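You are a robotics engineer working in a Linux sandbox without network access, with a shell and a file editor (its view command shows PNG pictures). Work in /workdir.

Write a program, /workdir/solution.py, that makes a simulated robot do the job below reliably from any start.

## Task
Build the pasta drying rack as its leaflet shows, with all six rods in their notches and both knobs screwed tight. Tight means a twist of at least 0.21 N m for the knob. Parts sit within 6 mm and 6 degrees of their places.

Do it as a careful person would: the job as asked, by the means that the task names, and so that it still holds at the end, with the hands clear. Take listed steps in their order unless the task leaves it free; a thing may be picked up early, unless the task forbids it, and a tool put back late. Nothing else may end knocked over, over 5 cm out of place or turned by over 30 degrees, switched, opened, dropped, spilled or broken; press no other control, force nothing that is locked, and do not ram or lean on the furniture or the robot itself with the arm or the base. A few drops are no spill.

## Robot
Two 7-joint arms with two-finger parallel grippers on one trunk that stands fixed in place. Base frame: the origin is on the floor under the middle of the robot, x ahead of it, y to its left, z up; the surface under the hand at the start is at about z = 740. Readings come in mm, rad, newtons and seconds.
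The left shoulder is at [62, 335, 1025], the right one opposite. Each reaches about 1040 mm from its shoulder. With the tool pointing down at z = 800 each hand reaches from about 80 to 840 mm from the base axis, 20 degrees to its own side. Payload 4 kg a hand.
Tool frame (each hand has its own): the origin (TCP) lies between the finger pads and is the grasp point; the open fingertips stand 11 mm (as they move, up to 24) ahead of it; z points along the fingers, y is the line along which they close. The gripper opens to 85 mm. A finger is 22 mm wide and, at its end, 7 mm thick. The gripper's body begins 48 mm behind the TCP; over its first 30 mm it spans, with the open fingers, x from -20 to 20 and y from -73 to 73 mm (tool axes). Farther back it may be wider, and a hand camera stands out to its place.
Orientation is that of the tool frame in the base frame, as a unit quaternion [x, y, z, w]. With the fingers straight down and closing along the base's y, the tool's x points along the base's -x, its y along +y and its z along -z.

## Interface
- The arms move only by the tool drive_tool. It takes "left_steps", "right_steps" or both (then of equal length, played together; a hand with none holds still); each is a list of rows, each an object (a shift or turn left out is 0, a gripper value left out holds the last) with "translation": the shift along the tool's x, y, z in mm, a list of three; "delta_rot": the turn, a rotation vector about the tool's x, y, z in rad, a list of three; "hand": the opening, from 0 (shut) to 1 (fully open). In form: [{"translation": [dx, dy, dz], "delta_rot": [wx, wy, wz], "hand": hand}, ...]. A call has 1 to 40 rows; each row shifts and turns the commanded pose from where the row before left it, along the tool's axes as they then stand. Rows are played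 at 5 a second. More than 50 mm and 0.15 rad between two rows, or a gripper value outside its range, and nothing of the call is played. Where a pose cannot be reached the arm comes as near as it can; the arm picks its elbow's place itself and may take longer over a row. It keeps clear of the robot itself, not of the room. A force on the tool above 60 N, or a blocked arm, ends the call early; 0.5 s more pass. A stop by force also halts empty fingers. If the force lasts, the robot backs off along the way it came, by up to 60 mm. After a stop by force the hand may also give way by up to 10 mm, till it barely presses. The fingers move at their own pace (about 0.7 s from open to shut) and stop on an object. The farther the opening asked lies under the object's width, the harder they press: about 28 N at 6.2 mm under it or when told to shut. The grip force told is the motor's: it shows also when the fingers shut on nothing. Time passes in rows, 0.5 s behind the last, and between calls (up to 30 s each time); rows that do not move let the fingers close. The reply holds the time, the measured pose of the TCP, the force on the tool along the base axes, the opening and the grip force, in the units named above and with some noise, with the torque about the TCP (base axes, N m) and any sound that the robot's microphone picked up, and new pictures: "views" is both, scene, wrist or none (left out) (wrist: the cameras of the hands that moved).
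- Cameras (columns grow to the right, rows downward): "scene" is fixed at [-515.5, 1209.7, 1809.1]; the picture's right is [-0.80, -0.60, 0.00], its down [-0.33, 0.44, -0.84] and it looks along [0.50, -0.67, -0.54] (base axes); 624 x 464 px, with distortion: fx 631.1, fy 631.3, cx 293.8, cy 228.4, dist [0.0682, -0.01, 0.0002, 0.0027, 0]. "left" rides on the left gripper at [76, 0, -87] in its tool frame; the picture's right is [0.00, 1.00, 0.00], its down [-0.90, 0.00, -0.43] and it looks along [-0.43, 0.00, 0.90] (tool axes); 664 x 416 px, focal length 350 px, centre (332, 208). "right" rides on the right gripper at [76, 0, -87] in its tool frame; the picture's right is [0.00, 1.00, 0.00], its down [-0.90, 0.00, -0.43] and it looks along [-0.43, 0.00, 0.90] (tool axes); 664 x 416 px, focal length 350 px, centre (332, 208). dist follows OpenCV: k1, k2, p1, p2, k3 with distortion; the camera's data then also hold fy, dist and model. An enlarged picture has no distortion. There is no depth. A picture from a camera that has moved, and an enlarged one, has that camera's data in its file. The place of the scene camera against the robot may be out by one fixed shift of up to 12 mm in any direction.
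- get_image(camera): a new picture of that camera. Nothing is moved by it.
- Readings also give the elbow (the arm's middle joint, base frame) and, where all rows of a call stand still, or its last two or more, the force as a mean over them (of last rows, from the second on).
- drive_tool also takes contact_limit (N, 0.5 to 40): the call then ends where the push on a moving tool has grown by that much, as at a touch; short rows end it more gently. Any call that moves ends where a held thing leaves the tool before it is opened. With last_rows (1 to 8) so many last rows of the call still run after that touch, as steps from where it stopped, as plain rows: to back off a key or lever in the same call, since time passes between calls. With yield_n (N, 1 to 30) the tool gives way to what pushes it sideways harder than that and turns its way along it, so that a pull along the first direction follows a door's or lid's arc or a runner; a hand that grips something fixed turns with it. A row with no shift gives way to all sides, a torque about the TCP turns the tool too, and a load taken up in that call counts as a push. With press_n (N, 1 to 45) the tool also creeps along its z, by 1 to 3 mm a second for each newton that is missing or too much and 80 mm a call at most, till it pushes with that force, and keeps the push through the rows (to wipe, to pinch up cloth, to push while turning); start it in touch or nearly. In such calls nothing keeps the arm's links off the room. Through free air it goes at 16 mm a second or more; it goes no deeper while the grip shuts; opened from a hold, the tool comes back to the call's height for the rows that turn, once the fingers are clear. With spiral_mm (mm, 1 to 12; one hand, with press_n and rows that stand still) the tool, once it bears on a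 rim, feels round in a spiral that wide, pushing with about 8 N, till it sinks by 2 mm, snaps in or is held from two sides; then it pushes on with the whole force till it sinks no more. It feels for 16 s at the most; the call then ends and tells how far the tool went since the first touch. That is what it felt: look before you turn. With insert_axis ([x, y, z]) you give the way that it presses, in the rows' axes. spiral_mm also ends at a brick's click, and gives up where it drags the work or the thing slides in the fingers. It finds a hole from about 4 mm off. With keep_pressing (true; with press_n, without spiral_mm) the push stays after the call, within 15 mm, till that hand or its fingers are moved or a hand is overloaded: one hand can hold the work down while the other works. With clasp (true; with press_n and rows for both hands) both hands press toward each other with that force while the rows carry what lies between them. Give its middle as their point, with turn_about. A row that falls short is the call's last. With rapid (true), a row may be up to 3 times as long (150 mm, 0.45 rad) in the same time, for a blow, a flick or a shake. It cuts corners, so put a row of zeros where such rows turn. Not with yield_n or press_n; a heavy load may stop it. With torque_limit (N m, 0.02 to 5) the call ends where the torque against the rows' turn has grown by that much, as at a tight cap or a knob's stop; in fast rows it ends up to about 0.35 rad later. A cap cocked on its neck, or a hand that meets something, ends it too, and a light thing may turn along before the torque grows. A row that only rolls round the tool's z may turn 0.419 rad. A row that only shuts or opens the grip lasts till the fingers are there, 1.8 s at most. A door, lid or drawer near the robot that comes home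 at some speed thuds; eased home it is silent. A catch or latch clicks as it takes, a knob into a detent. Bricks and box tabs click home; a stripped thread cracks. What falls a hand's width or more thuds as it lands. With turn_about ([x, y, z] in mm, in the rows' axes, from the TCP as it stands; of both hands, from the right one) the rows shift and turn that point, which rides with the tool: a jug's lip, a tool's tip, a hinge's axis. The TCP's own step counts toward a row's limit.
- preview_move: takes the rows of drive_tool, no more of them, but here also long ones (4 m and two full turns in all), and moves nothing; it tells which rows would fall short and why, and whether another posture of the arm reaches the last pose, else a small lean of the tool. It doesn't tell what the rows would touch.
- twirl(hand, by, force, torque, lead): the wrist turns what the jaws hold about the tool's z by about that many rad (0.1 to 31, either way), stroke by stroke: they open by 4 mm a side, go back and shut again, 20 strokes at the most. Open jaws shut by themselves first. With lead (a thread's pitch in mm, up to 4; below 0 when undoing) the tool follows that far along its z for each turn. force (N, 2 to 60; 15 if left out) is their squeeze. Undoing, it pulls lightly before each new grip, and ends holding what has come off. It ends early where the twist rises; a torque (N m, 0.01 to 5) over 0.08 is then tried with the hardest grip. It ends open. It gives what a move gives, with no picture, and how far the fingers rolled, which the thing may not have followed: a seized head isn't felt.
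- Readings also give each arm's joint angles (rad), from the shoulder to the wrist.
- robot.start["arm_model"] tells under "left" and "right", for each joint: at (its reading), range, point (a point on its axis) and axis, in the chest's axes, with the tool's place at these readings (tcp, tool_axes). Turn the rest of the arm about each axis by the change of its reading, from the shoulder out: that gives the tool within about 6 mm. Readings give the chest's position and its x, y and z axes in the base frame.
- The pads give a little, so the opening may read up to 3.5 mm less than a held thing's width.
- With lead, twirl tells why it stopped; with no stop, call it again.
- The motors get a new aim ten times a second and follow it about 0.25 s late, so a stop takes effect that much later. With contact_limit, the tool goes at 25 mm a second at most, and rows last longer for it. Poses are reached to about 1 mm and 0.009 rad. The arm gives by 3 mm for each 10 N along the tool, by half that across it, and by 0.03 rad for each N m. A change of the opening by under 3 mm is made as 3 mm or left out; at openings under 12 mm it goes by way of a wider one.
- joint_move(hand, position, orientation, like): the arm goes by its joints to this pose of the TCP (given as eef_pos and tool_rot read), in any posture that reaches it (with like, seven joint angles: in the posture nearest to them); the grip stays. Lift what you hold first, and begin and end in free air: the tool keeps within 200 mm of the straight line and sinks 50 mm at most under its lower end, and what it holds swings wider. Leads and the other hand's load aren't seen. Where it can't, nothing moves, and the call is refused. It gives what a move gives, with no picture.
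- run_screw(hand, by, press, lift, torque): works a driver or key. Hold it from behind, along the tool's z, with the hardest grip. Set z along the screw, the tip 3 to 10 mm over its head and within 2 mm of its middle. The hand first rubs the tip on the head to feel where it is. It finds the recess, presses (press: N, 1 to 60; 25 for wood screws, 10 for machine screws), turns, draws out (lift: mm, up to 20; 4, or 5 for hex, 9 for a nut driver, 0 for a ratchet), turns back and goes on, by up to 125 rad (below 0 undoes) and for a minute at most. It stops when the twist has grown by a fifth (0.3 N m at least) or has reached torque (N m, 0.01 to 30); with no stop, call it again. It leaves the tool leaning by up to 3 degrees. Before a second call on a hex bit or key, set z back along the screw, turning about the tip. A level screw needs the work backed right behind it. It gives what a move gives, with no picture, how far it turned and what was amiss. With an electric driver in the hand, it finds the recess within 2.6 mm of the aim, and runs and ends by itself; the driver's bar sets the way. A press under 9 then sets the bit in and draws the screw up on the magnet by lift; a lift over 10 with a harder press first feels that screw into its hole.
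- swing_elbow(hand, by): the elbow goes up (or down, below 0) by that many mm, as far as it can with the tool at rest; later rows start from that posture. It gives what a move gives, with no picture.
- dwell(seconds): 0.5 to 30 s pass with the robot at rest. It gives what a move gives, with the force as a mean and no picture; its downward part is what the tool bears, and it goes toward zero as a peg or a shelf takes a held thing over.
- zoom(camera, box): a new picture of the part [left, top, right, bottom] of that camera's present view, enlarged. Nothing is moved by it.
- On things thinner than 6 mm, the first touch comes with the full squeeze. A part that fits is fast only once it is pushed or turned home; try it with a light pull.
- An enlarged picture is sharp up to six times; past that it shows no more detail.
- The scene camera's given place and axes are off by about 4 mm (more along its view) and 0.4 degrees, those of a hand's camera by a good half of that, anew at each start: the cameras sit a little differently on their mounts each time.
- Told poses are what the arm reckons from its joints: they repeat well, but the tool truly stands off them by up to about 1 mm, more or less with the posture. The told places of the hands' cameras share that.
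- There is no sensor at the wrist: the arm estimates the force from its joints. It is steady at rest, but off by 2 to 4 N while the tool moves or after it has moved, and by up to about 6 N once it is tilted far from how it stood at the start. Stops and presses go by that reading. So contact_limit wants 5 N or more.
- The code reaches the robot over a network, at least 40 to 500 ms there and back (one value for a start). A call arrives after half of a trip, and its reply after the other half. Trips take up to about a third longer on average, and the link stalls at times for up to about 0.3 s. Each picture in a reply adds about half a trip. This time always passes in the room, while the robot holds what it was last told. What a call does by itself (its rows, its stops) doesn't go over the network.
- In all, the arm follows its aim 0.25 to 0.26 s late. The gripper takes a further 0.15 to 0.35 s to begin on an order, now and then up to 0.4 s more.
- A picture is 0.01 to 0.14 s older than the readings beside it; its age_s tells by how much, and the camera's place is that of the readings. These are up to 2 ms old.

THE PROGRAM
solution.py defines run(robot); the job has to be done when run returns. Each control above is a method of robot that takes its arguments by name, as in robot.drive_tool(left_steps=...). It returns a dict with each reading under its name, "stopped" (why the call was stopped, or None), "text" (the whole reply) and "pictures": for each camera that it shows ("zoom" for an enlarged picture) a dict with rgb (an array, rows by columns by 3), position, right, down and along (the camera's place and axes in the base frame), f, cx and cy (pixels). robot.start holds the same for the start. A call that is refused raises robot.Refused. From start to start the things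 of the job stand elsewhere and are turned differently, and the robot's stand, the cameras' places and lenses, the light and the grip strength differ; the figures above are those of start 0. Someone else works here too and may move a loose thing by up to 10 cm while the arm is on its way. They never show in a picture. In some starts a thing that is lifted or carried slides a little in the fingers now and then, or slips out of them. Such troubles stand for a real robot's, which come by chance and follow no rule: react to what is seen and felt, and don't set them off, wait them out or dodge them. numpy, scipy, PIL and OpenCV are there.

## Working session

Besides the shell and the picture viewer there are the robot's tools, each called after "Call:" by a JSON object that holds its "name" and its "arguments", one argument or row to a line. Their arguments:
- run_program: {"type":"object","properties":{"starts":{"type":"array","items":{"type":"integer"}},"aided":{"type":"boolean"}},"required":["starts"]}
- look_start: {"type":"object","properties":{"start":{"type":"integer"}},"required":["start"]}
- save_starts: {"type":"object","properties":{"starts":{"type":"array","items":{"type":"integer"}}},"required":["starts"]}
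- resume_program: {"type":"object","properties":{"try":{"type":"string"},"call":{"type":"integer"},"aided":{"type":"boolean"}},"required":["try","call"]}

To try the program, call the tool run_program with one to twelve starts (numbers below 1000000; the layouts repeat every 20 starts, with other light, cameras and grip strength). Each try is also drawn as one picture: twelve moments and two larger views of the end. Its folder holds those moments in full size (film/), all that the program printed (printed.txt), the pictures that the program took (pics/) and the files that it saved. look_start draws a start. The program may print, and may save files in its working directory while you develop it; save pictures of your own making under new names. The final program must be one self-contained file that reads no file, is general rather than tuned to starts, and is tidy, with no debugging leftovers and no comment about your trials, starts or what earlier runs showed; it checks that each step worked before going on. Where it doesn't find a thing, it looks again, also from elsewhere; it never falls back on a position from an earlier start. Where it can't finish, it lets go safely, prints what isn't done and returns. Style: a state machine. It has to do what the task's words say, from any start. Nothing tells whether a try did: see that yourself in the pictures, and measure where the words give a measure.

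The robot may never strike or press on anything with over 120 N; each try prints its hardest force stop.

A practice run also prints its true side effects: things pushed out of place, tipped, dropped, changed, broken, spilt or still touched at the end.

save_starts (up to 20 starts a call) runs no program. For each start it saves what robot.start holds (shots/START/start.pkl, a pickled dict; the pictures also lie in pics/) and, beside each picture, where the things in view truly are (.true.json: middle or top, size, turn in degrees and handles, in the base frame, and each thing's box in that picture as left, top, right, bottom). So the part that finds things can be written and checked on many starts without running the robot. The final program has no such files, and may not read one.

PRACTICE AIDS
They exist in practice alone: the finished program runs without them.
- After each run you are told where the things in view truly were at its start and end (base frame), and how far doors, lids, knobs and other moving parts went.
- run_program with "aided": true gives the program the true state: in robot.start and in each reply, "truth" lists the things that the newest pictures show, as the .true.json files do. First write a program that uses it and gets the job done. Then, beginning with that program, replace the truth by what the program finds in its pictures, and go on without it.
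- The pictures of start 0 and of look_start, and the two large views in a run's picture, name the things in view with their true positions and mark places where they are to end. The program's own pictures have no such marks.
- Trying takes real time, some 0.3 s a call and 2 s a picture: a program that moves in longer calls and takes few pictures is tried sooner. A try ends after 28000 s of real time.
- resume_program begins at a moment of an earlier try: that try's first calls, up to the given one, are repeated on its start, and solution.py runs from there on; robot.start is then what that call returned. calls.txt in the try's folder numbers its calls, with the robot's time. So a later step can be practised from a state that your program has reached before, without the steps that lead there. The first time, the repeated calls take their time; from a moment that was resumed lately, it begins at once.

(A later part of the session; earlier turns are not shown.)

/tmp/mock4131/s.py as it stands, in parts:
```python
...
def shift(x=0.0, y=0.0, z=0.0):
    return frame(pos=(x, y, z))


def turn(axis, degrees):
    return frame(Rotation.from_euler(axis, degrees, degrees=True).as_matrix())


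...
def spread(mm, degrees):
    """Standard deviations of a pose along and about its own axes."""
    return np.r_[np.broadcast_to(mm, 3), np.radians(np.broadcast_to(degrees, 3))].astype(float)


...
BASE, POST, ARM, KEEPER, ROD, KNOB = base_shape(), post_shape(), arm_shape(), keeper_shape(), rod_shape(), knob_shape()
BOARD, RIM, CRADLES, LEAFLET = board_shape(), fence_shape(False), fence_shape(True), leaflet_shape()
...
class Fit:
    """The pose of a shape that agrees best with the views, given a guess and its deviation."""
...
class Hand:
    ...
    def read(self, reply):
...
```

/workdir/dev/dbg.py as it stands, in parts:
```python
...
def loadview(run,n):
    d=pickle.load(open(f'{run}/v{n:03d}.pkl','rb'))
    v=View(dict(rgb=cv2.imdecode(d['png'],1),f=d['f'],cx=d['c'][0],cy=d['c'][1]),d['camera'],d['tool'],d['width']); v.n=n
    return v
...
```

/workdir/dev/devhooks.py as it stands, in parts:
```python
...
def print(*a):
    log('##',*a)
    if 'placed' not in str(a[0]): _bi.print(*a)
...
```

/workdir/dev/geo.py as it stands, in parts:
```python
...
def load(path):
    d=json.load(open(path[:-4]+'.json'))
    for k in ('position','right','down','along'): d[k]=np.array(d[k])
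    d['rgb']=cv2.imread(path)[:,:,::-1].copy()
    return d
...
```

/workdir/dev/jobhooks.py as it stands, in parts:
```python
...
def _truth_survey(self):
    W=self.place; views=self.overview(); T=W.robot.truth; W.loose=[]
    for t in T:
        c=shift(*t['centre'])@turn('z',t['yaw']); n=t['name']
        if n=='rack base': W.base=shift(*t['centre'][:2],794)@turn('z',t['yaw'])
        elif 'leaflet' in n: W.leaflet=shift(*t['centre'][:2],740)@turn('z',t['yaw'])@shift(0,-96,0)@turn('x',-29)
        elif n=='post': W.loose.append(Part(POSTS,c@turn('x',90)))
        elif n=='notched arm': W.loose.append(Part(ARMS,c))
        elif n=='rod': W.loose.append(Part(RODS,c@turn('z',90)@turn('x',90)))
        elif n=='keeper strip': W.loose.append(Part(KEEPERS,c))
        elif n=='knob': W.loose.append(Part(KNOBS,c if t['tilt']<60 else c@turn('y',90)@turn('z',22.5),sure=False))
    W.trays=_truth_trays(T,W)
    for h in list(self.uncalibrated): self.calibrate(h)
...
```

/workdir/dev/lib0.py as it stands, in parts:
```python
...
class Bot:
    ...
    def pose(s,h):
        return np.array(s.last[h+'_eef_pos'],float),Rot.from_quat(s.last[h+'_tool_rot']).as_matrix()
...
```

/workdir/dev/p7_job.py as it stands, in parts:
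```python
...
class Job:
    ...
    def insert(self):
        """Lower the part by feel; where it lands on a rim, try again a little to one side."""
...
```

```bash
cd /workdir; for r in runs/017*; do echo $r $(grep -h 'calibrated' $r/log.txt | awk '{print $3,$4}') $(grep FOUND $r/log.txt | cut -c8-50); grep -A15 FOUND $r/log.txt | tail -n +2 | sed 's/notched arm/arm/; s/keeper strip/keep/' | awk '{printf "%s %s(%s) ", $2,$(NF-2),$NF} END{print ""}'; done
```

```text
runs/017_start40 left 4 right 4 FOUND 59s 0 built; 2 trays; base [404.2, 39
post 0.87(1) arm 0.83(1) rod 0.82(3) post 0.81(2) rod 0.80(5) arm 0.79(1) rod 0.73(4) rod 0.73(4) rod 0.69(4) rod 0.69(4) keep 0.67(1) keep 0.65(3) knob 0.88(24) knob 0.76(4) 
runs/017_start41 left 4 right 4 FOUND 51s 0 built; 2 trays; base [417.9, 12
post 0.89(1) post 0.83(2) rod 0.82(1) rod 0.80(1) arm 0.79(2) rod 0.76(4) rod 0.76(1) rod 0.74(4) arm 0.73(2) rod 0.73(4) keep 0.71(2) keep 0.66(2) knob 0.91(2) knob 0.74(2) 
runs/017_start42 left 4 right 4 FOUND 80s 0 built; 2 trays; base [394.9, 15
rod 0.83(7) post 0.82(1) rod 0.79(8) post 0.75(1) arm 0.73(1) arm 0.73(1) rod 0.57(7) keep 0.52(5) keep 0.51(6) rod 0.49(8) rod 0.53(7) rod 0.51(7) knob 0.64(3) knob 0.54(9) 
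runs/017_start43 left 4 right 4 FOUND 57s 0 built; 2 trays; base [436.4, 14
rod 0.87(2) post 0.85(1) rod 0.82(3) rod 0.80(4) rod 0.78(4) rod 0.78(3) rod 0.76(3) post 0.76(1) arm 0.75(1) keep 0.73(2) keep 0.71(2) arm 0.66(1) knob 0.70(3) knob 0.60(0) 
runs/017_start44 left 4 right 4 FOUND 54s 0 built; 2 trays; base [386.7, 13
post 0.91(1) post 0.87(1) arm 0.82(0) arm 0.80(1) rod 0.80(4) rod 0.76(1) rod 0.74(1) rod 0.73(1) rod 0.72(4) keep 0.71(1) keep 0.69(1) rod 0.69(2) knob 0.81(1) knob 0.60(14) 
runs/017_start45 left 4 right 4 FOUND 64s 0 built; 2 trays; base [444.3, 12
post 0.88(2) post 0.81(2) arm 0.80(2) rod 0.76(6) arm 0.73(2) keep 0.71(1) rod 0.69(1) rod 0.68(6) rod 0.67(1) keep 0.65(1) rod 0.63(1) rod 0.62(0) knob 0.66(4) knob 0.63(1) 
runs/017_start46 left 4 right 4 FOUND 54s 0 built; 2 trays; base [456.1, 16
post 0.84(1) post 0.79(1) arm 0.76(1) arm 0.76(1) rod 0.74(3) rod 0.72(3) keep 0.72(1) rod 0.72(3) keep 0.72(1) rod 0.71(3) rod 0.68(3) rod 0.67(4) knob 0.69(9) knob 0.62(2) 
runs/017_start47 left 4 right 4 FOUND 63s 0 built; 2 trays; base [432.2, 12
post 0.84(2) post 0.82(1) rod 0.78(9) arm 0.75(1) arm 0.73(1) rod 0.73(9) rod 0.70(6) rod 0.70(6) rod 0.69(6) keep 0.63(10) rod 0.60(10) keep 0.58(4) knob 0.68(1) knob 0.63(15) 
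```

```bash
cd /workdir; export OMP_NUM_THREADS=1; grep -h calibrated runs/017*/log.txt; cat > dev/sv.py <<'E'
import glob,time,os
os.makedirs('/tmp/sv%d'%os.getpid(),exist_ok=True); os.chdir('/tmp/sv%d'%os.getpid())
for f in sorted(glob.glob('/workdir/dev/p[1-7]_*.py'))+['/workdir/dev/'+x for x in('devhooks.py','jobhooks.py','dbg.py')]: exec(open(f).read())
os.chdir('/workdir'); print=_bi.print
sys.path.insert(0,'dev'); from mont import mont
def R(key): return sorted(glob.glob('runs/'+key))[-1]
def survey_data(r,k=1):
    D=pickle.load(open(f'{r}/survey{k}.pkl','rb')); V=[]
    for n,c in D['views']: v=loadview(r,n); v.camera=c; V.append(v)
    return D,V
def tpose(t):
    c=shift(*t['centre'])@turn('z',t['yaw']); n=t['name']
    return {'post':(POST,c@turn('x',90)),'notched arm':(ARM,c),'rod':(ROD,c@turn('z',90)@turn('x',90)),'keeper strip':(KEEPER,c),'knob':(KNOB,c),'rack base':(BASE,c@shift(z=27)),'rod board':(BOARD,c@turn('z',90)@shift(z=-3)),'post board':(BOARD,c@turn('z',90)@shift(z=-3))}.get(n)
E
cat > /tmp/a.py <<'E'
exec(open('dev/sv.py').read()); VERBOSE[0]=False
for n in (42,47,40):
    D,V=survey_data(R('017*%d'%n)); print(n,[v.camera[:3,3].round().tolist() for v in V])
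    for t in D['truth']:
        if t['name'] in('keeper strip','rack base','rod board'):
            s,p=tpose(t); F=[Fit([v],s,p,spread((3,3,.01),(.01,.01,1))) for v in V]
            print('  ',t['name'],*['%s%.2f'%((f.pose[:2,3]-p[:2,3]).round(1),f.support) if f.length>300 else '-' for f in F])
E
python3 /tmp/a.py
```

```text
  91.0 calibrated left 4 [2.56 0.93 -0.26 0.10 0.17 -0.18] [403.7, 39.5, 793.4] [14.1, 0.0, 0.0]
 141.4 calibrated right 4 [1.34 -0.37 4.15 0.04 -0.04 -0.04] [404.2, 39.8, 794.4] [14.3, 0.0, -0.0]
  90.8 calibrated left 4 [-1.78 -2.25 1.56 -0.32 0.06 -0.01] [417.7, 122.0, 794.5] [92.4, -0.1, -0.1]
 138.7 calibrated right 4 [-1.54 -2.52 2.71 -0.46 0.05 0.05] [417.9, 122.6, 793.3] [92.0, -0.0, -0.1]
  96.5 calibrated left 4 [0.54 0.23 2.54 -0.18 0.11 -0.13] [396.6, 150.0, 794.7] [75.5, -0.0, 0.0]
 138.2 calibrated right 4 [1.69 0.32 2.07 -0.03 0.04 -0.24] [394.9, 150.0, 794.5] [75.9, 0.0, -0.0]
  90.0 calibrated left 4 [1.56 1.31 2.55 -0.08 0.31 0.01] [436.6, 142.4, 793.8] [96.1, 0.1, -0.1]
 128.2 calibrated right 4 [-2.11 0.05 4.74 -0.21 0.04 -0.11] [436.4, 142.5, 794.2] [96.3, -0.0, 0.0]
 100.4 calibrated left 4 [1.04 -1.21 -0.56 -0.06 -0.08 0.14] [386.4, 133.1, 793.2] [163.4, -0.1, 0.2]
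 152.6 calibrated right 4 [0.59 -2.36 0.16 0.05 -0.14 0.12] [386.7, 132.8, 793.3] [163.1, -0.2, 0.1]
  90.1 calibrated left 4 [1.25 1.00 -0.00 -0.12 0.05 -0.13] [445.0, 124.5, 792.7] [16.7, -0.0, -0.1]
 129.5 calibrated right 4 [-0.66 0.94 -3.08 -0.24 0.03 -0.20] [444.3, 124.8, 793.7] [16.9, 0.1, -0.1]
  92.3 calibrated left 4 [-2.11 -1.81 0.18 0.31 0.17 0.29] [456.3, 163.6, 794.5] [29.3, 0.1, 0.1]
 131.7 calibrated right 4 [2.03 1.41 0.54 0.04 0.42 0.07] [456.1, 163.5, 794.9] [29.5, 0.0, 0.0]
  90.8 calibrated left 4 [-0.03 -1.21 3.41 0.00 -0.08 -0.16] [432.3, 129.8, 794.9] [85.7, 0.0, -0.0]
 132.2 calibrated right 4 [0.15 2.65 3.96 0.20 -0.01 -0.27] [432.2, 128.6, 794.6] [86.0, -0.0, -0.0]
42 [[510.0, -292.0, 1198.0], [390.0, -143.0, 1198.0], [619.0, 129.0, 1197.0], [430.0, 119.0, 1198.0], [390.0, 350.0, 1197.0], [391.0, 559.0, 1197.0], [482.0, 479.0, 1190.0]]
   rod board [-1.5 -0.4]0.69 [-0.4  0.3]0.83 [-4.5 -1.5]0.78 [-3.6 -0.2]0.74 - - -
   rack base [-5.6  0. ]0.70 [-3.   0.7]0.70 [ 0.5 -1. ]0.82 [1.2 0.3]0.71 [ 1.4 -0.1]0.68 [ 2.7 -0.6]0.57 [ 0.9 -2.1]0.64
   keeper strip [-1.7 -0.1]0.97 [0.1 0.5]0.71 [ 1.7 -2.7]0.77 [ 2.9 -0.9]0.71 - - -
   keeper strip [-1.4  0.6]0.95 [0.3 1.2]0.72 [ 2.2 -2.3]0.92 [ 2.9 -0.6]0.61 - - -
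47 [[507.0, -290.0, 1197.0], [387.0, -140.0, 1196.0], [621.0, 129.0, 1197.0], [431.0, 119.0, 1197.0], [391.0, 351.0, 1196.0], [391.0, 560.0, 1196.0], [484.0, 480.0, 1190.0]]
   rack base [-1.8 -0.6]0.76 [-0.4  0.3]0.83 [-0.3  1.8]0.81 [0.7 0.8]0.86 [-0.4 -0.3]0.82 [-0.8 -0.1]0.69 [-1.3 -2. ]0.73
   keeper strip [-1.2 -1.2]0.96 [ 1.2 -1.3]0.70 [-0.4 -0.2]0.71 [ 1.1 -0.3]0.89 - - -
   keeper strip [-1.1 -1.3]0.95 [ 1.4 -1.3]0.66 [-0.6 -0.4]0.80 [ 1.6 -0.5]0.68 - - -
   rod board [-1.1 -0.9]0.81 [ 0.5 -1. ]0.86 [-1.3  1. ]0.75 [0.6 0.3]0.67 [-0.  -1.1]0.69 - -
40 [[510.0, -291.0, 1196.0], [390.0, -141.0, 1196.0], [618.0, 128.0, 1200.0], [430.0, 117.0, 1200.0], [390.0, 346.0, 1200.0], [390.0, 556.0, 1200.0], [482.0, 477.0, 1194.0]]
   rack base [-0.2 -2.5]0.67 [ 0.3 -1.3]0.83 [-0.2  0.7]0.95 [-0.2  0.8]0.82 [0.8 0.5]0.78 [-0.   2.1]0.61 [-0.2  1.6]0.74
   keeper strip [ 0.8 -1.7]0.97 [ 1.6 -1.4]0.73 [-0.2  0.1]0.75 [-0.1  0.1]0.81 - - -
   keeper strip [ 0.8 -1.5]0.97 [ 1.7 -1.4]0.73 [-0.2  0.3]0.90 [-0.4  0.2]0.71 - - -
   rod board [ 1.  -1.9]0.62 [ 1.1 -1.4]0.80 [-0.3  0.4]0.84 [-1.2  0.3]0.83 - - -
```

```bash
cd /workdir && ls dev && wc -l dev/p*_*.py && cat dev/build.sh
```

```text
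build.sh
collect.py
data.py
dbg.py
devhooks.py
exp1.py
geo.py
jobhooks.py
lay.py
lib0.py
m1.png
m2.png
mock.py
mont.py
ov.py
p1_geometry.py
p2_vision.py
p3_arm.py
p4_parts.py
p5_plan.py
p6_find.py
p7_job.py
patch.py
pre.py
rep.py
resume.sh
sv.py
t1.py
t10.py
t11.py
t12.py
t13.py
t2.py
t3.py
t4.py
t5.py
t6.py
t7.py
t8.py
t9.py
  290 dev/p1_geometry.py
  180 dev/p2_vision.py
  248 dev/p3_arm.py
  159 dev/p4_parts.py
  356 dev/p5_plan.py
  402 dev/p6_find.py
  383 dev/p7_job.py
 2018 total
#!/bin/bash
# build.sh [exp file]: dev build with hooks; no argument: dev build of the job; "final": clean build
cd /workdir
if [ "$1" = final ]; then cat dev/p[0-9]_*.py > solution.py
elif [ -n "$1" ]; then cat dev/p[0-4]_*.py dev/devhooks.py $1 > solution.py
else cat dev/p[0-9]_*.py dev/devhooks.py dev/jobhooks.py > solution.py; fi
python3 -m py_compile solution.py
```

```bash
cd /workdir && cat dev/p1_geometry.py dev/p2_vision.py
```

```text
import contextlib
import copy
import enum
import functools
import itertools
from collections import Counter
from dataclasses import dataclass

import cv2
import numpy as np
from scipy.ndimage import gaussian_filter1d, maximum_filter, maximum_filter1d
from scipy.spatial.transform import Rotation

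# ----------------------------------------------------------------------------
# Poses: 4 x 4 matrices, millimetres
# ----------------------------------------------------------------------------

X, Y, UP = np.eye(3)
LEVEL = np.eye(4)


def frame(rot=np.eye(3), pos=(0, 0, 0)):
    pose = np.eye(4)
    pose[:3, :3], pose[:3, 3] = rot, pos
    return pose


def shift(x=0.0, y=0.0, z=0.0):
    return frame(pos=(x, y, z))


def turn(axis, degrees):
    return frame(Rotation.from_euler(axis, degrees, degrees=True).as_matrix())


def twist(six):
    return frame(Rotation.from_rotvec(six[3:]).as_matrix(), six[:3])


def untwist(pose):
    return np.r_[pose[:3, 3], Rotation.from_matrix(pose[:3, :3]).as_rotvec()]


def inv(pose):
    return frame(pose[:3, :3].T, -pose[:3, :3].T @ pose[:3, 3])


def apply(pose, points):
    return np.asarray(points, float) @ pose[:3, :3].T + pose[:3, 3]


def norm(vectors):
    return np.linalg.norm(vectors, axis=-1)


def unit(vectors):
    vectors = np.asarray(vectors, float)
    return vectors / (norm(vectors)[..., None] + 1e-12)


def heading(vector):
    return np.degrees(np.arctan2(vector[1], vector[0]))


def angle(a, b):
    return np.degrees(np.arccos(np.clip(unit(a) @ unit(b), -1, 1)))


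def gap(a, b):
    """Distance (mm) and angle (degrees) between two poses."""
    six = untwist(inv(a) @ b)
    return norm(six[:3]), np.degrees(norm(six[3:]))


def nearest_twin(pose, twins, like):
    """Of the poses that look like this one, the one that is turned most nearly like another."""
    return min((pose @ twin for twin in twins), key=lambda each: gap(each, like)[1])


def spread(mm, degrees):
    """Standard deviations of a pose along and about its own axes."""
    return np.r_[np.broadcast_to(mm, 3), np.radians(np.broadcast_to(degrees, 3))].astype(float)


# ----------------------------------------------------------------------------
# Shapes of the parts
# ----------------------------------------------------------------------------

BEVEL = 0.2


class Shape:
    """Solids (which hide and collide) and edges (which show in pictures) of a rigid thing."""

    def __init__(self, name):
        self.name = name
        self.boxes, self.drums, self.edges, self.walls = [], [], [], []

    def corners(self):
        return np.array(self.edges, float)[:, 0]

    def extent(self):
        return np.abs(self.corners).max(0)

    def axis(self):
        """The direction of its longest side."""
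        return np.eye(3)[np.argmax(self.extent)]

    def outline(self, polygon, z):
        corners = [(x, y, z) for x, y in polygon]
        self.edges += zip(corners, corners[1:] + corners[:1])
        return self

    def solid(self, lo, hi):
        self.boxes.append((lo, hi))
        return self

    def block(self, width, length, z0, z1, x=0.0, bevel=BEVEL):
        """A box with all of its edges, which are rounded and so show a little inside."""
        polygon = rectangle(width - 2 * bevel, length - 2 * bevel, x)
        self.outline(polygon, z0 + bevel).outline(polygon, z1 - bevel)
        self.edges += [((a, b, z0), (a, b, z1)) for a, b in polygon]
        return self.solid((x - width / 2, -length / 2, z0), (x + width / 2, length / 2, z1))

    def drum(self, polygon, z0, z1):
        """A round body about z; its flank shows only where it turns away from the camera."""
        self.walls.append((np.array(polygon), z0, z1))
        self.drums.append((norm(polygon).min(), z0, z1))
        return self.outline(polygon, z0).outline(polygon, z1)


def rectangle(width, length, x=0.0):
    return [(x + a * width / 2, b * length / 2) for a, b in ((-1, -1), (1, -1), (1, 1), (-1, 1))]


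def circle(radius, count=24, lobes=0.0):
    turns = np.arange(count) * 2 * np.pi / count
    radii = radius - lobes * (1 - np.cos(8 * turns)) / 2
    return list(zip(radii * np.cos(turns), radii * np.sin(turns)))


SOCKET_X = 115.0
NOTCH_Y = (-96.0, -62.0, -28.0, 28.0, 62.0, 96.0)


def base_shape():
    """Origin in the middle of the sockets' top plane, x from socket to socket."""
    shape = Shape("base").block(280, 170, -54, -36, bevel=0.3)
    for x in (-SOCKET_X, SOCKET_X):
        shape.block(42, 60, -35.3, 0, x, 0.45).outline(rectangle(19.2, 29.2, x), -0.3)
    return shape


def post_shape():
    """Origin in the middle of the whole length, z toward the stud."""
    return Shape("post").block(18, 28, -112, 68).block(12, 20, 68, 97).drum(circle(2.8, 12), 97, 112)


def arm_shape():
    """Origin in the middle, y along the arm, the notches on top and open toward +x."""
    shape = Shape("arm").solid((-13, -112, -11), (13, 112, -1)).solid((-13, -112, -1), (-5, 112, 11))
    x, y, z = 13 - BEVEL, 112 - BEVEL, 11 - BEVEL
    comb, start = [(-x, y), (-x, -y), (x, -y)], -112
    for mid in NOTCH_Y:
        a, b = mid - 6.8, mid + 6.8
        comb += [(x, a), (-4.8, a), (-4.8, b), (x, b)]
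        shape.edges += [((x, a, z), (x, a, -1)), ((x, a, -1), (x, b, -1)), ((x, b, -1), (x, b, z))]
        shape.solid((-5, start, -1), (13, a, 11))
        start = b
    shape.solid((-5, start, -1), (13, 112, 11)).outline(comb + [(x, y)], z).outline(rectangle(2 * x, 2 * y), -z)
    shape.edges += [((a, b, -z), (a, b, z)) for a, b in rectangle(2 * x, 2 * y)]
    return shape.outline(rectangle(13.2, 21.2), z).outline(rectangle(13.2, 21.2), -z)


def keeper_shape():
    shape = Shape("keeper").block(26, 224, -5, 5)
    return shape.outline(rectangle(13.2, 21.2), 5 - BEVEL).outline(rectangle(13.2, 21.2), BEVEL - 5)


def rod_shape():
    """Origin in the middle, z along the rod, whose ends are chamfered."""
    shape = Shape("rod").drum(circle(6), -116.5, 116.5)
    shape.drums.append((4.5, -118, 118))
    return shape.outline(circle(4.5, 12), -118).outline(circle(4.5, 12), 118)


def knob_shape():
    """Origin in the middle, z toward the lobed head, x through a lobe."""
    shape = Shape("knob").drum(circle(16, 48, 1.5), -4, 8.5).drum(circle(13), -10, -4)
    shape.drums.append((13.2, 8.5, 10))
    return shape.outline(circle(14.8, 48, 1.4), 10).outline(circle(3.2, 12), 10).outline(circle(3.4, 12), -10)


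def board_shape():
    """A board that the parts come on. Origin in the middle of its top, x toward its rim."""
    return Shape("board").block(330, 260, -10, 0, bevel=0.4).block(6, 260, 0, 16, 162, 0.4)


def fence_shape(cradles):
    """What stands up from a board: the rim and, on the one for the rods, two rails of cradles."""
    shape = Shape("fence").solid((159, -130, 0), (165, 130, 16))
    for y in (-78, 78) if cradles else ():
        shape.solid((-155, y - 6, 0), (152, y + 6, 8)).solid((-155, y - 6, 0), (58, y + 6, 15))
    return shape


def leaflet_shape():
    """Origin in the middle of the lower edge, z up along the leaning sheet, y to its back."""
    shape = Shape("leaflet").solid((-212, 0, 0), (212, 70, 305))
    corners = [(-210, 0, 0), (210, 0, 0), (210, 0, 303), (-210, 0, 303)]
    shape.edges += zip(corners, corners[1:] + corners[:1])
    return shape


def finger_shape(width):
    """The fingers at this opening, in the tool's frame, a little larger than they are."""
    shape, half, tip = Shape("fingers"), width / 2, fingertip(width)
    for side in (-1, 1):
        for x, inner, outer, z0, z1 in ((12.5, half - 1.0, half + 9, tip - 40, tip + 1.5),
                                        (9, half, half + 15, tip - 40, tip - 4),
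                                        (15, half - 1.0, half + 28, tip - 70, tip - 33),
                                        (21, 0, 75, -80, tip - 58)):
            y0, y1 = sorted((side * inner, side * outer))
            shape.solid((-x, y0, z0), (x, y1, z1))
    return shape


def fingertip(width):
    """How far the fingertips stand ahead of the TCP: they swing forward as they close."""
    return float(np.interp(width, (0, 20, 40, 60, 75, 85), (24.3, 23.8, 22.0, 18.6, 14.6, 11.0)))


BASE, POST, ARM, KEEPER, ROD, KNOB = base_shape(), post_shape(), arm_shape(), keeper_shape(), rod_shape(), knob_shape()
BOARD, RIM, CRADLES, LEAFLET = board_shape(), fence_shape(False), fence_shape(True), leaflet_shape()


def hidden(shape, pose, eye, points, margin=0.45):
    """Which of the points does this shape hide from the eye?"""
    back = inv(pose)
    origin, ends = apply(back, eye), apply(back, points)
    ray = ends - origin
    ray[np.abs(ray) < 1e-9] = 1e-9
    result = np.zeros(len(points), bool)
    for lo, hi in shape.boxes:
        a, b = (np.add(lo, margin) - origin) / ray, (np.subtract(hi, margin) - origin) / ray
        enter, leave = np.minimum(a, b).max(1), np.maximum(a, b).min(1)
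        result |= (enter < leave) & (enter < 1) & (leave > 0)
    for radius, z0, z1 in shape.drums:
        a, b = (z0 + margin - origin[2]) / ray[:, 2], (z1 - margin - origin[2]) / ray[:, 2]
        enter, leave = np.maximum(np.minimum(a, b), 0), np.minimum(np.maximum(a, b), 1)
        nearest = np.clip(-(ray[:, :2] @ origin[:2]) / norm(ray[:, :2]) ** 2, enter, leave)
        result |= (enter < leave) & (norm(origin[:2] + nearest[:, None] * ray[:, :2]) < radius - margin)
    return result


def edge_points(shape, eye, pitch):
    """Points on the edges and contours as seen from the eye (own frame), their directions and shares of edge."""
    edges = list(shape.edges)
    for polygon, z0, z1 in shape.walls:
        side = np.roll(polygon, -1, 0) - polygon
        facing = ((eye[:2] - polygon) * np.c_[side[:, 1], -side[:, 0]]).sum(1) > 0
        edges += [((x, y, z0), (x, y, z1)) for x, y in polygon[facing != np.roll(facing, 1)]]
    starts, ends = np.array(edges, float).transpose(1, 0, 2)
    length = norm(ends - starts)
    count = np.ceil(length / pitch).astype(int)
    which = np.repeat(np.arange(len(count)), count)
    part = (np.arange(len(which)) - np.repeat(np.cumsum(count) - count, count) + 0.5) / count[which]
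    along = (ends - starts)[which]
    return starts[which] + part[:, None] * along, unit(along), (length / count)[which]


class Clutter:
    """Things (shape, pose) as a set of boxes, for measuring gaps."""

    def __init__(self, things):
        boxes = [(pose, lo, hi) for shape, pose in things
                 for lo, hi in shape.boxes + [((-r, -r, z0), (r, r, z1)) for r, z0, z1 in shape.drums]]
        poses, lo, hi = (np.array(column, float) for column in zip(*boxes))
        self.rot, self.half = poses[:, :3, :3], (hi - lo)[:, None] / 2
        self.offset = poses[:, None, :3, 3] @ self.rot + (lo + hi)[:, None] / 2

    def gaps(self, balls):
        """The gap between each ball (x, y, z, radius) and the nearest box."""
        beyond = np.abs(balls.reshape(-1, 4)[:, :3] @ self.rot - self.offset) - self.half
        outside = np.maximum(beyond, 0)
        distance = np.sqrt(np.einsum("ijk,ijk->ij", outside, outside).min(0))
        return distance.reshape(balls.shape[:-1]) - balls[..., 3]


# ----------------------------------------------------------------------------
# Fitting a shape to the edges in pictures
# ----------------------------------------------------------------------------

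class View:
    """One picture of a hand's camera, with the poses of the camera and the tool."""

    def __init__(self, picture, camera, tool, width, load=None):
        self.rgb = picture["rgb"]
        self.screens = [(finger_shape(width), tool)] + ([(load.kind.shape, tool @ load.pose)] if load else [])
        self.focal, self.centre = picture["f"], np.array([picture["cx"], picture["cy"]])
        self.camera, self.tool, self.width = camera, tool, width
        self.size = np.array(self.rgb.shape[1::-1])
        self.smooth = cv2.GaussianBlur(self.rgb.astype(np.float32), (0, 0), 0.7) + 20

    def tones(self):
        """How warm and how light each pixel is, against the table's wood, which fills much of a wide picture."""
        red, green, blue = cv2.split(np.log(self.smooth - 12))
        free = slice(int(0.6 * self.size[1]))
        return np.dstack([red - blue - np.percentile((red - blue)[free], 80), green - np.median(green[free])])

    def in_tool_frame(self):
        """The same picture for finding what the hand holds."""
        view = copy.copy(self)
        view.camera, view.tool, view.screens = inv(self.tool) @ self.camera, LEVEL, [(self.screens[0][0], LEVEL)]
        return view

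    def project(self, points):
        """Pixels and depths of points of the base frame."""
        local = apply(inv(self.camera), points)
        depth = np.maximum(local[..., 2], 1e-3)
        return self.centre + self.focal * local[..., :2] / depth[..., None], depth

    def sample(self, image, pixels):
        grid = (pixels - 0.5).astype(np.float32).reshape(len(pixels), -1, 2)
        values = cv2.remap(image, grid, None, cv2.INTER_LINEAR, borderMode=cv2.BORDER_REPLICATE)
        return values.reshape(pixels.shape[:-1] + image.shape[2:])

    def sees(self, points, screens=()):
        """Which points lie in the picture, hidden by neither the hand nor the screens (shape, pose)?"""
        pixels, depth = self.project(points)
        seen = (depth > 30) & (pixels > 3).all(-1) & (pixels < self.size - 3).all(-1)
        for shape, pose in [*self.screens, *screens]:
            seen[seen] = ~hidden(shape, pose, self.camera[:3, 3], points[seen])
        return seen


class Traces:
    """Edge strength across each visible piece of edge of a shape, and how the piece moves with the pose."""

    STEP = 0.75

    def __init__(self, view, shape, pose, reach, screens=()):
        eye = view.camera[:3, 3]
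        pixel = norm(eye - pose[:3, 3]) / view.focal
        local, direction, length = edge_points(shape, apply(inv(pose), eye), max(4.0, 5 * pixel))
        keep = view.sees(apply(pose, local), [(shape, pose), *screens])
        if shape is ROD:  # Its flanks are shaded, so that from afar it looks thinner than it is.
            local[:, :2] *= 1 - np.clip(pixel - 0.5, 0, 1) / 6
        pixels, depth = view.project(apply(pose, local))
        tangent = view.project(apply(pose, local + direction * length[:, None]))[0] - pixels
        keep &= norm(tangent) * depth / view.focal > 0.3 * length
        self.count = keep.sum()
        if self.count == 0:
            return
        local, pixels, tangent = local[keep], pixels[keep], tangent[keep]
        self.scale = depth[keep] / view.focal
        self.weight = norm(tangent) * self.scale / 4.0
        normal = unit(tangent)[:, ::-1] * (1, -1)
        self.half = int(np.clip(reach / np.median(self.scale) / self.STEP, 5, 110)) + 2
        across = np.arange(-self.half, self.half + 1) * self.STEP
        along = np.linspace(-0.4, 0.4, 5)
        grid = (pixels[:, None, None] + across[None, :, None, None] * normal[:, None, None]
                + along[None, None, :, None] * tangent[:, None, None])
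        profile = view.sample(view.smooth, grid).mean(2)
        slope = gaussian_filter1d(profile, 0.9, axis=1, order=1, mode="nearest") / self.STEP
        self.find_peaks(norm(slope), norm(slope / profile)[:, 1:-1])
        offset = (pixels - view.centre) / view.focal
        self.push = np.c_[normal, -(normal * offset).sum(1)] @ view.camera[:3, :3].T
        own = self.push @ pose[:3, :3]
        self.jacobian = np.c_[own, np.cross(local, own)]

    def find_peaks(self, slope, contrast, keep=5):
        left, mid, right = slope[:, :-2], slope[:, 1:-1], slope[:, 2:]
        peak = (mid > left) & (mid >= right)
        strength = np.where(peak, contrast ** 2 / (contrast ** 2 + EDGE_SLOPE ** 2) + 0.3 * np.minimum(contrast, 0.3), 0)
        place = np.arange(1 - self.half, self.half) + 0.5 * (left - right) / np.minimum(left - 2 * mid + right, -1e-9)
        best = np.argsort(-strength, 1)[:, :keep + self.half // 12]
        self.strength = np.take_along_axis(strength, best, 1)
        self.place = np.take_along_axis(np.where(peak, place, 0), best, 1) * self.STEP * self.scale[:, None]
        self.strength, self.place = self.strength.astype(np.float32), self.place.astype(np.float32)


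EDGE_SLOPE = 0.045


class Evidence:
    """The traces of one shape in several views, taken together."""

    def __init__(self, views, shape, pose, reach, screens=()):
        self.traces = [Traces(view, shape, pose, reach, screens) for view in views]
        found = [trace for trace in self.traces if trace.count]
        self.count = sum(trace.count for trace in found)
        if not found:
            return
        most = max(trace.place.shape[1] for trace in found)
        for name in ("place", "strength"):
            setattr(self, name, np.vstack([np.pad(getattr(t, name), ((0, 0), (0, most - t.place.shape[1])))
                                           for t in found]))
        for name in ("weight", "scale", "jacobian"):
            setattr(self, name, np.concatenate([getattr(trace, name) for trace in found]))

    def match(self, moved, slack):
        """Where the picture's edge is for each piece (mm across it), and how surely."""
        width = np.hypot(slack, 0.6 * self.scale)
        belief = self.strength * np.exp(-0.5 * ((self.place - moved[:, None]) / width[:, None]) ** 2)
        total = belief.sum(1) + 1e-9
        return (belief * self.place).sum(1) / total, total / (total + 0.25), belief.max(1)

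    def search(self, deviation, reach):
        """The best change of the pose, by sampling ever more closely around the best changes so far."""
        motion = (self.jacobian * deviation).astype(np.float32)
        say = self.weight * rarity(self.jacobian, self.weight, deviation)
        power, axes = np.linalg.eigh(motion.T @ (motion * say[:, None]) / say.sum())
        power = np.maximum(power, 1e-6)
        finest = max(0.35, 0.45 * np.median(self.scale))
        widths = np.geomspace(max(finest, 0.3 * np.sqrt(power[-1])), finest, 4)
        chance = np.random.default_rng(0)
        samples = np.vstack([np.zeros(6), chance.normal(size=(1500, 6))])
        for width in widths:
            bins = np.arange(-2 * reach, 2 * reach, width / 2, dtype=np.float32)
            blur = np.hypot(width, 0.4 * self.scale).astype(np.float32)[:, None, None]
            table = (self.strength[:, :, None] * np.exp(-0.5 * ((self.place[:, :, None] - bins) / blur) ** 2)).max(1)
            index = np.clip((motion @ samples.T.astype(np.float32) - bins[0]) * (2 / width) + 0.5, 0, len(bins) - 1)
            score = say @ np.take_along_axis(table, index.astype(int), 1) * (1 - 0.008 * norm(samples) ** 2)
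            best = samples[np.argsort(-score)[:30]]
            steps = chance.normal(size=(25, 30, 6)) * np.minimum(0.6 * width / np.sqrt(power), 0.6) @ axes.T
            samples = np.vstack([best, *(best + steps)])
        return deviation * best[0], finest


def rarity(jacobian, weight, deviation):
    """More say for the few pieces of edge, such as the ends of a bar, that alone fix some direction."""
    motion = jacobian * deviation
    normal = motion.T @ (motion * weight[:, None]) / weight.sum() + 0.02 * np.eye(6)
    lever = (motion @ np.linalg.inv(normal) * motion).sum(1)
    return np.clip(lever / max(np.median(lever), 1e-9), 1, 5)


class Fit:
    """The pose of a shape that agrees best with the views, given a guess and its deviation."""

    def __init__(self, views, shape, guess, deviation, screens=()):
        self.shape, self.pose, self.support, self.length = shape, guess, 0.0, 0.0
        sway = np.cross(np.diag(shape.extent), deviation[3:]).ravel()
        reach = float(np.clip(1.35 * norm(np.r_[deviation[:3], sway]), 2.0, 24.0))
        for stage in range(3):
            evidence = Evidence(views, shape, self.pose, reach if stage == 0 else 2.0, screens)
            if evidence.count < 8:
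                return
            step, slack = evidence.search(deviation, reach) if stage == 0 else (np.zeros(6), 0.6 / stage)
            drift = untwist(inv(guess) @ self.pose)
            for width in np.geomspace(max(slack, 0.25) * 1.3, 0.25, 6):
                target, belief, best = evidence.match(evidence.jacobian @ step, width)
                weight = evidence.weight * belief / (0.5 ** 2 + evidence.scale ** 2)
                self.information = evidence.jacobian.T @ (evidence.jacobian * weight[:, None])
                step = np.linalg.solve(self.information + np.diag(deviation ** -2.0),
                                       evidence.jacobian.T @ (weight * target) - drift / deviation ** 2)
            self.pose = self.pose @ twist(step)
        best = evidence.match(evidence.jacobian @ step, 0.4)[2]
        say = evidence.weight * np.sqrt(rarity(evidence.jacobian, evidence.weight, spread(1.0, 0.6)))
        self.support = min(np.average(np.minimum(best, 1), weights=each) for each in (say, evidence.weight))
        self.length = 4.0 * evidence.weight.sum()

    def merit(self):
        """The support, counting for less where little of the shape is in sight."""
        return self.support * min(self.length / self.shape.extent.max() / 4, 1)
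```

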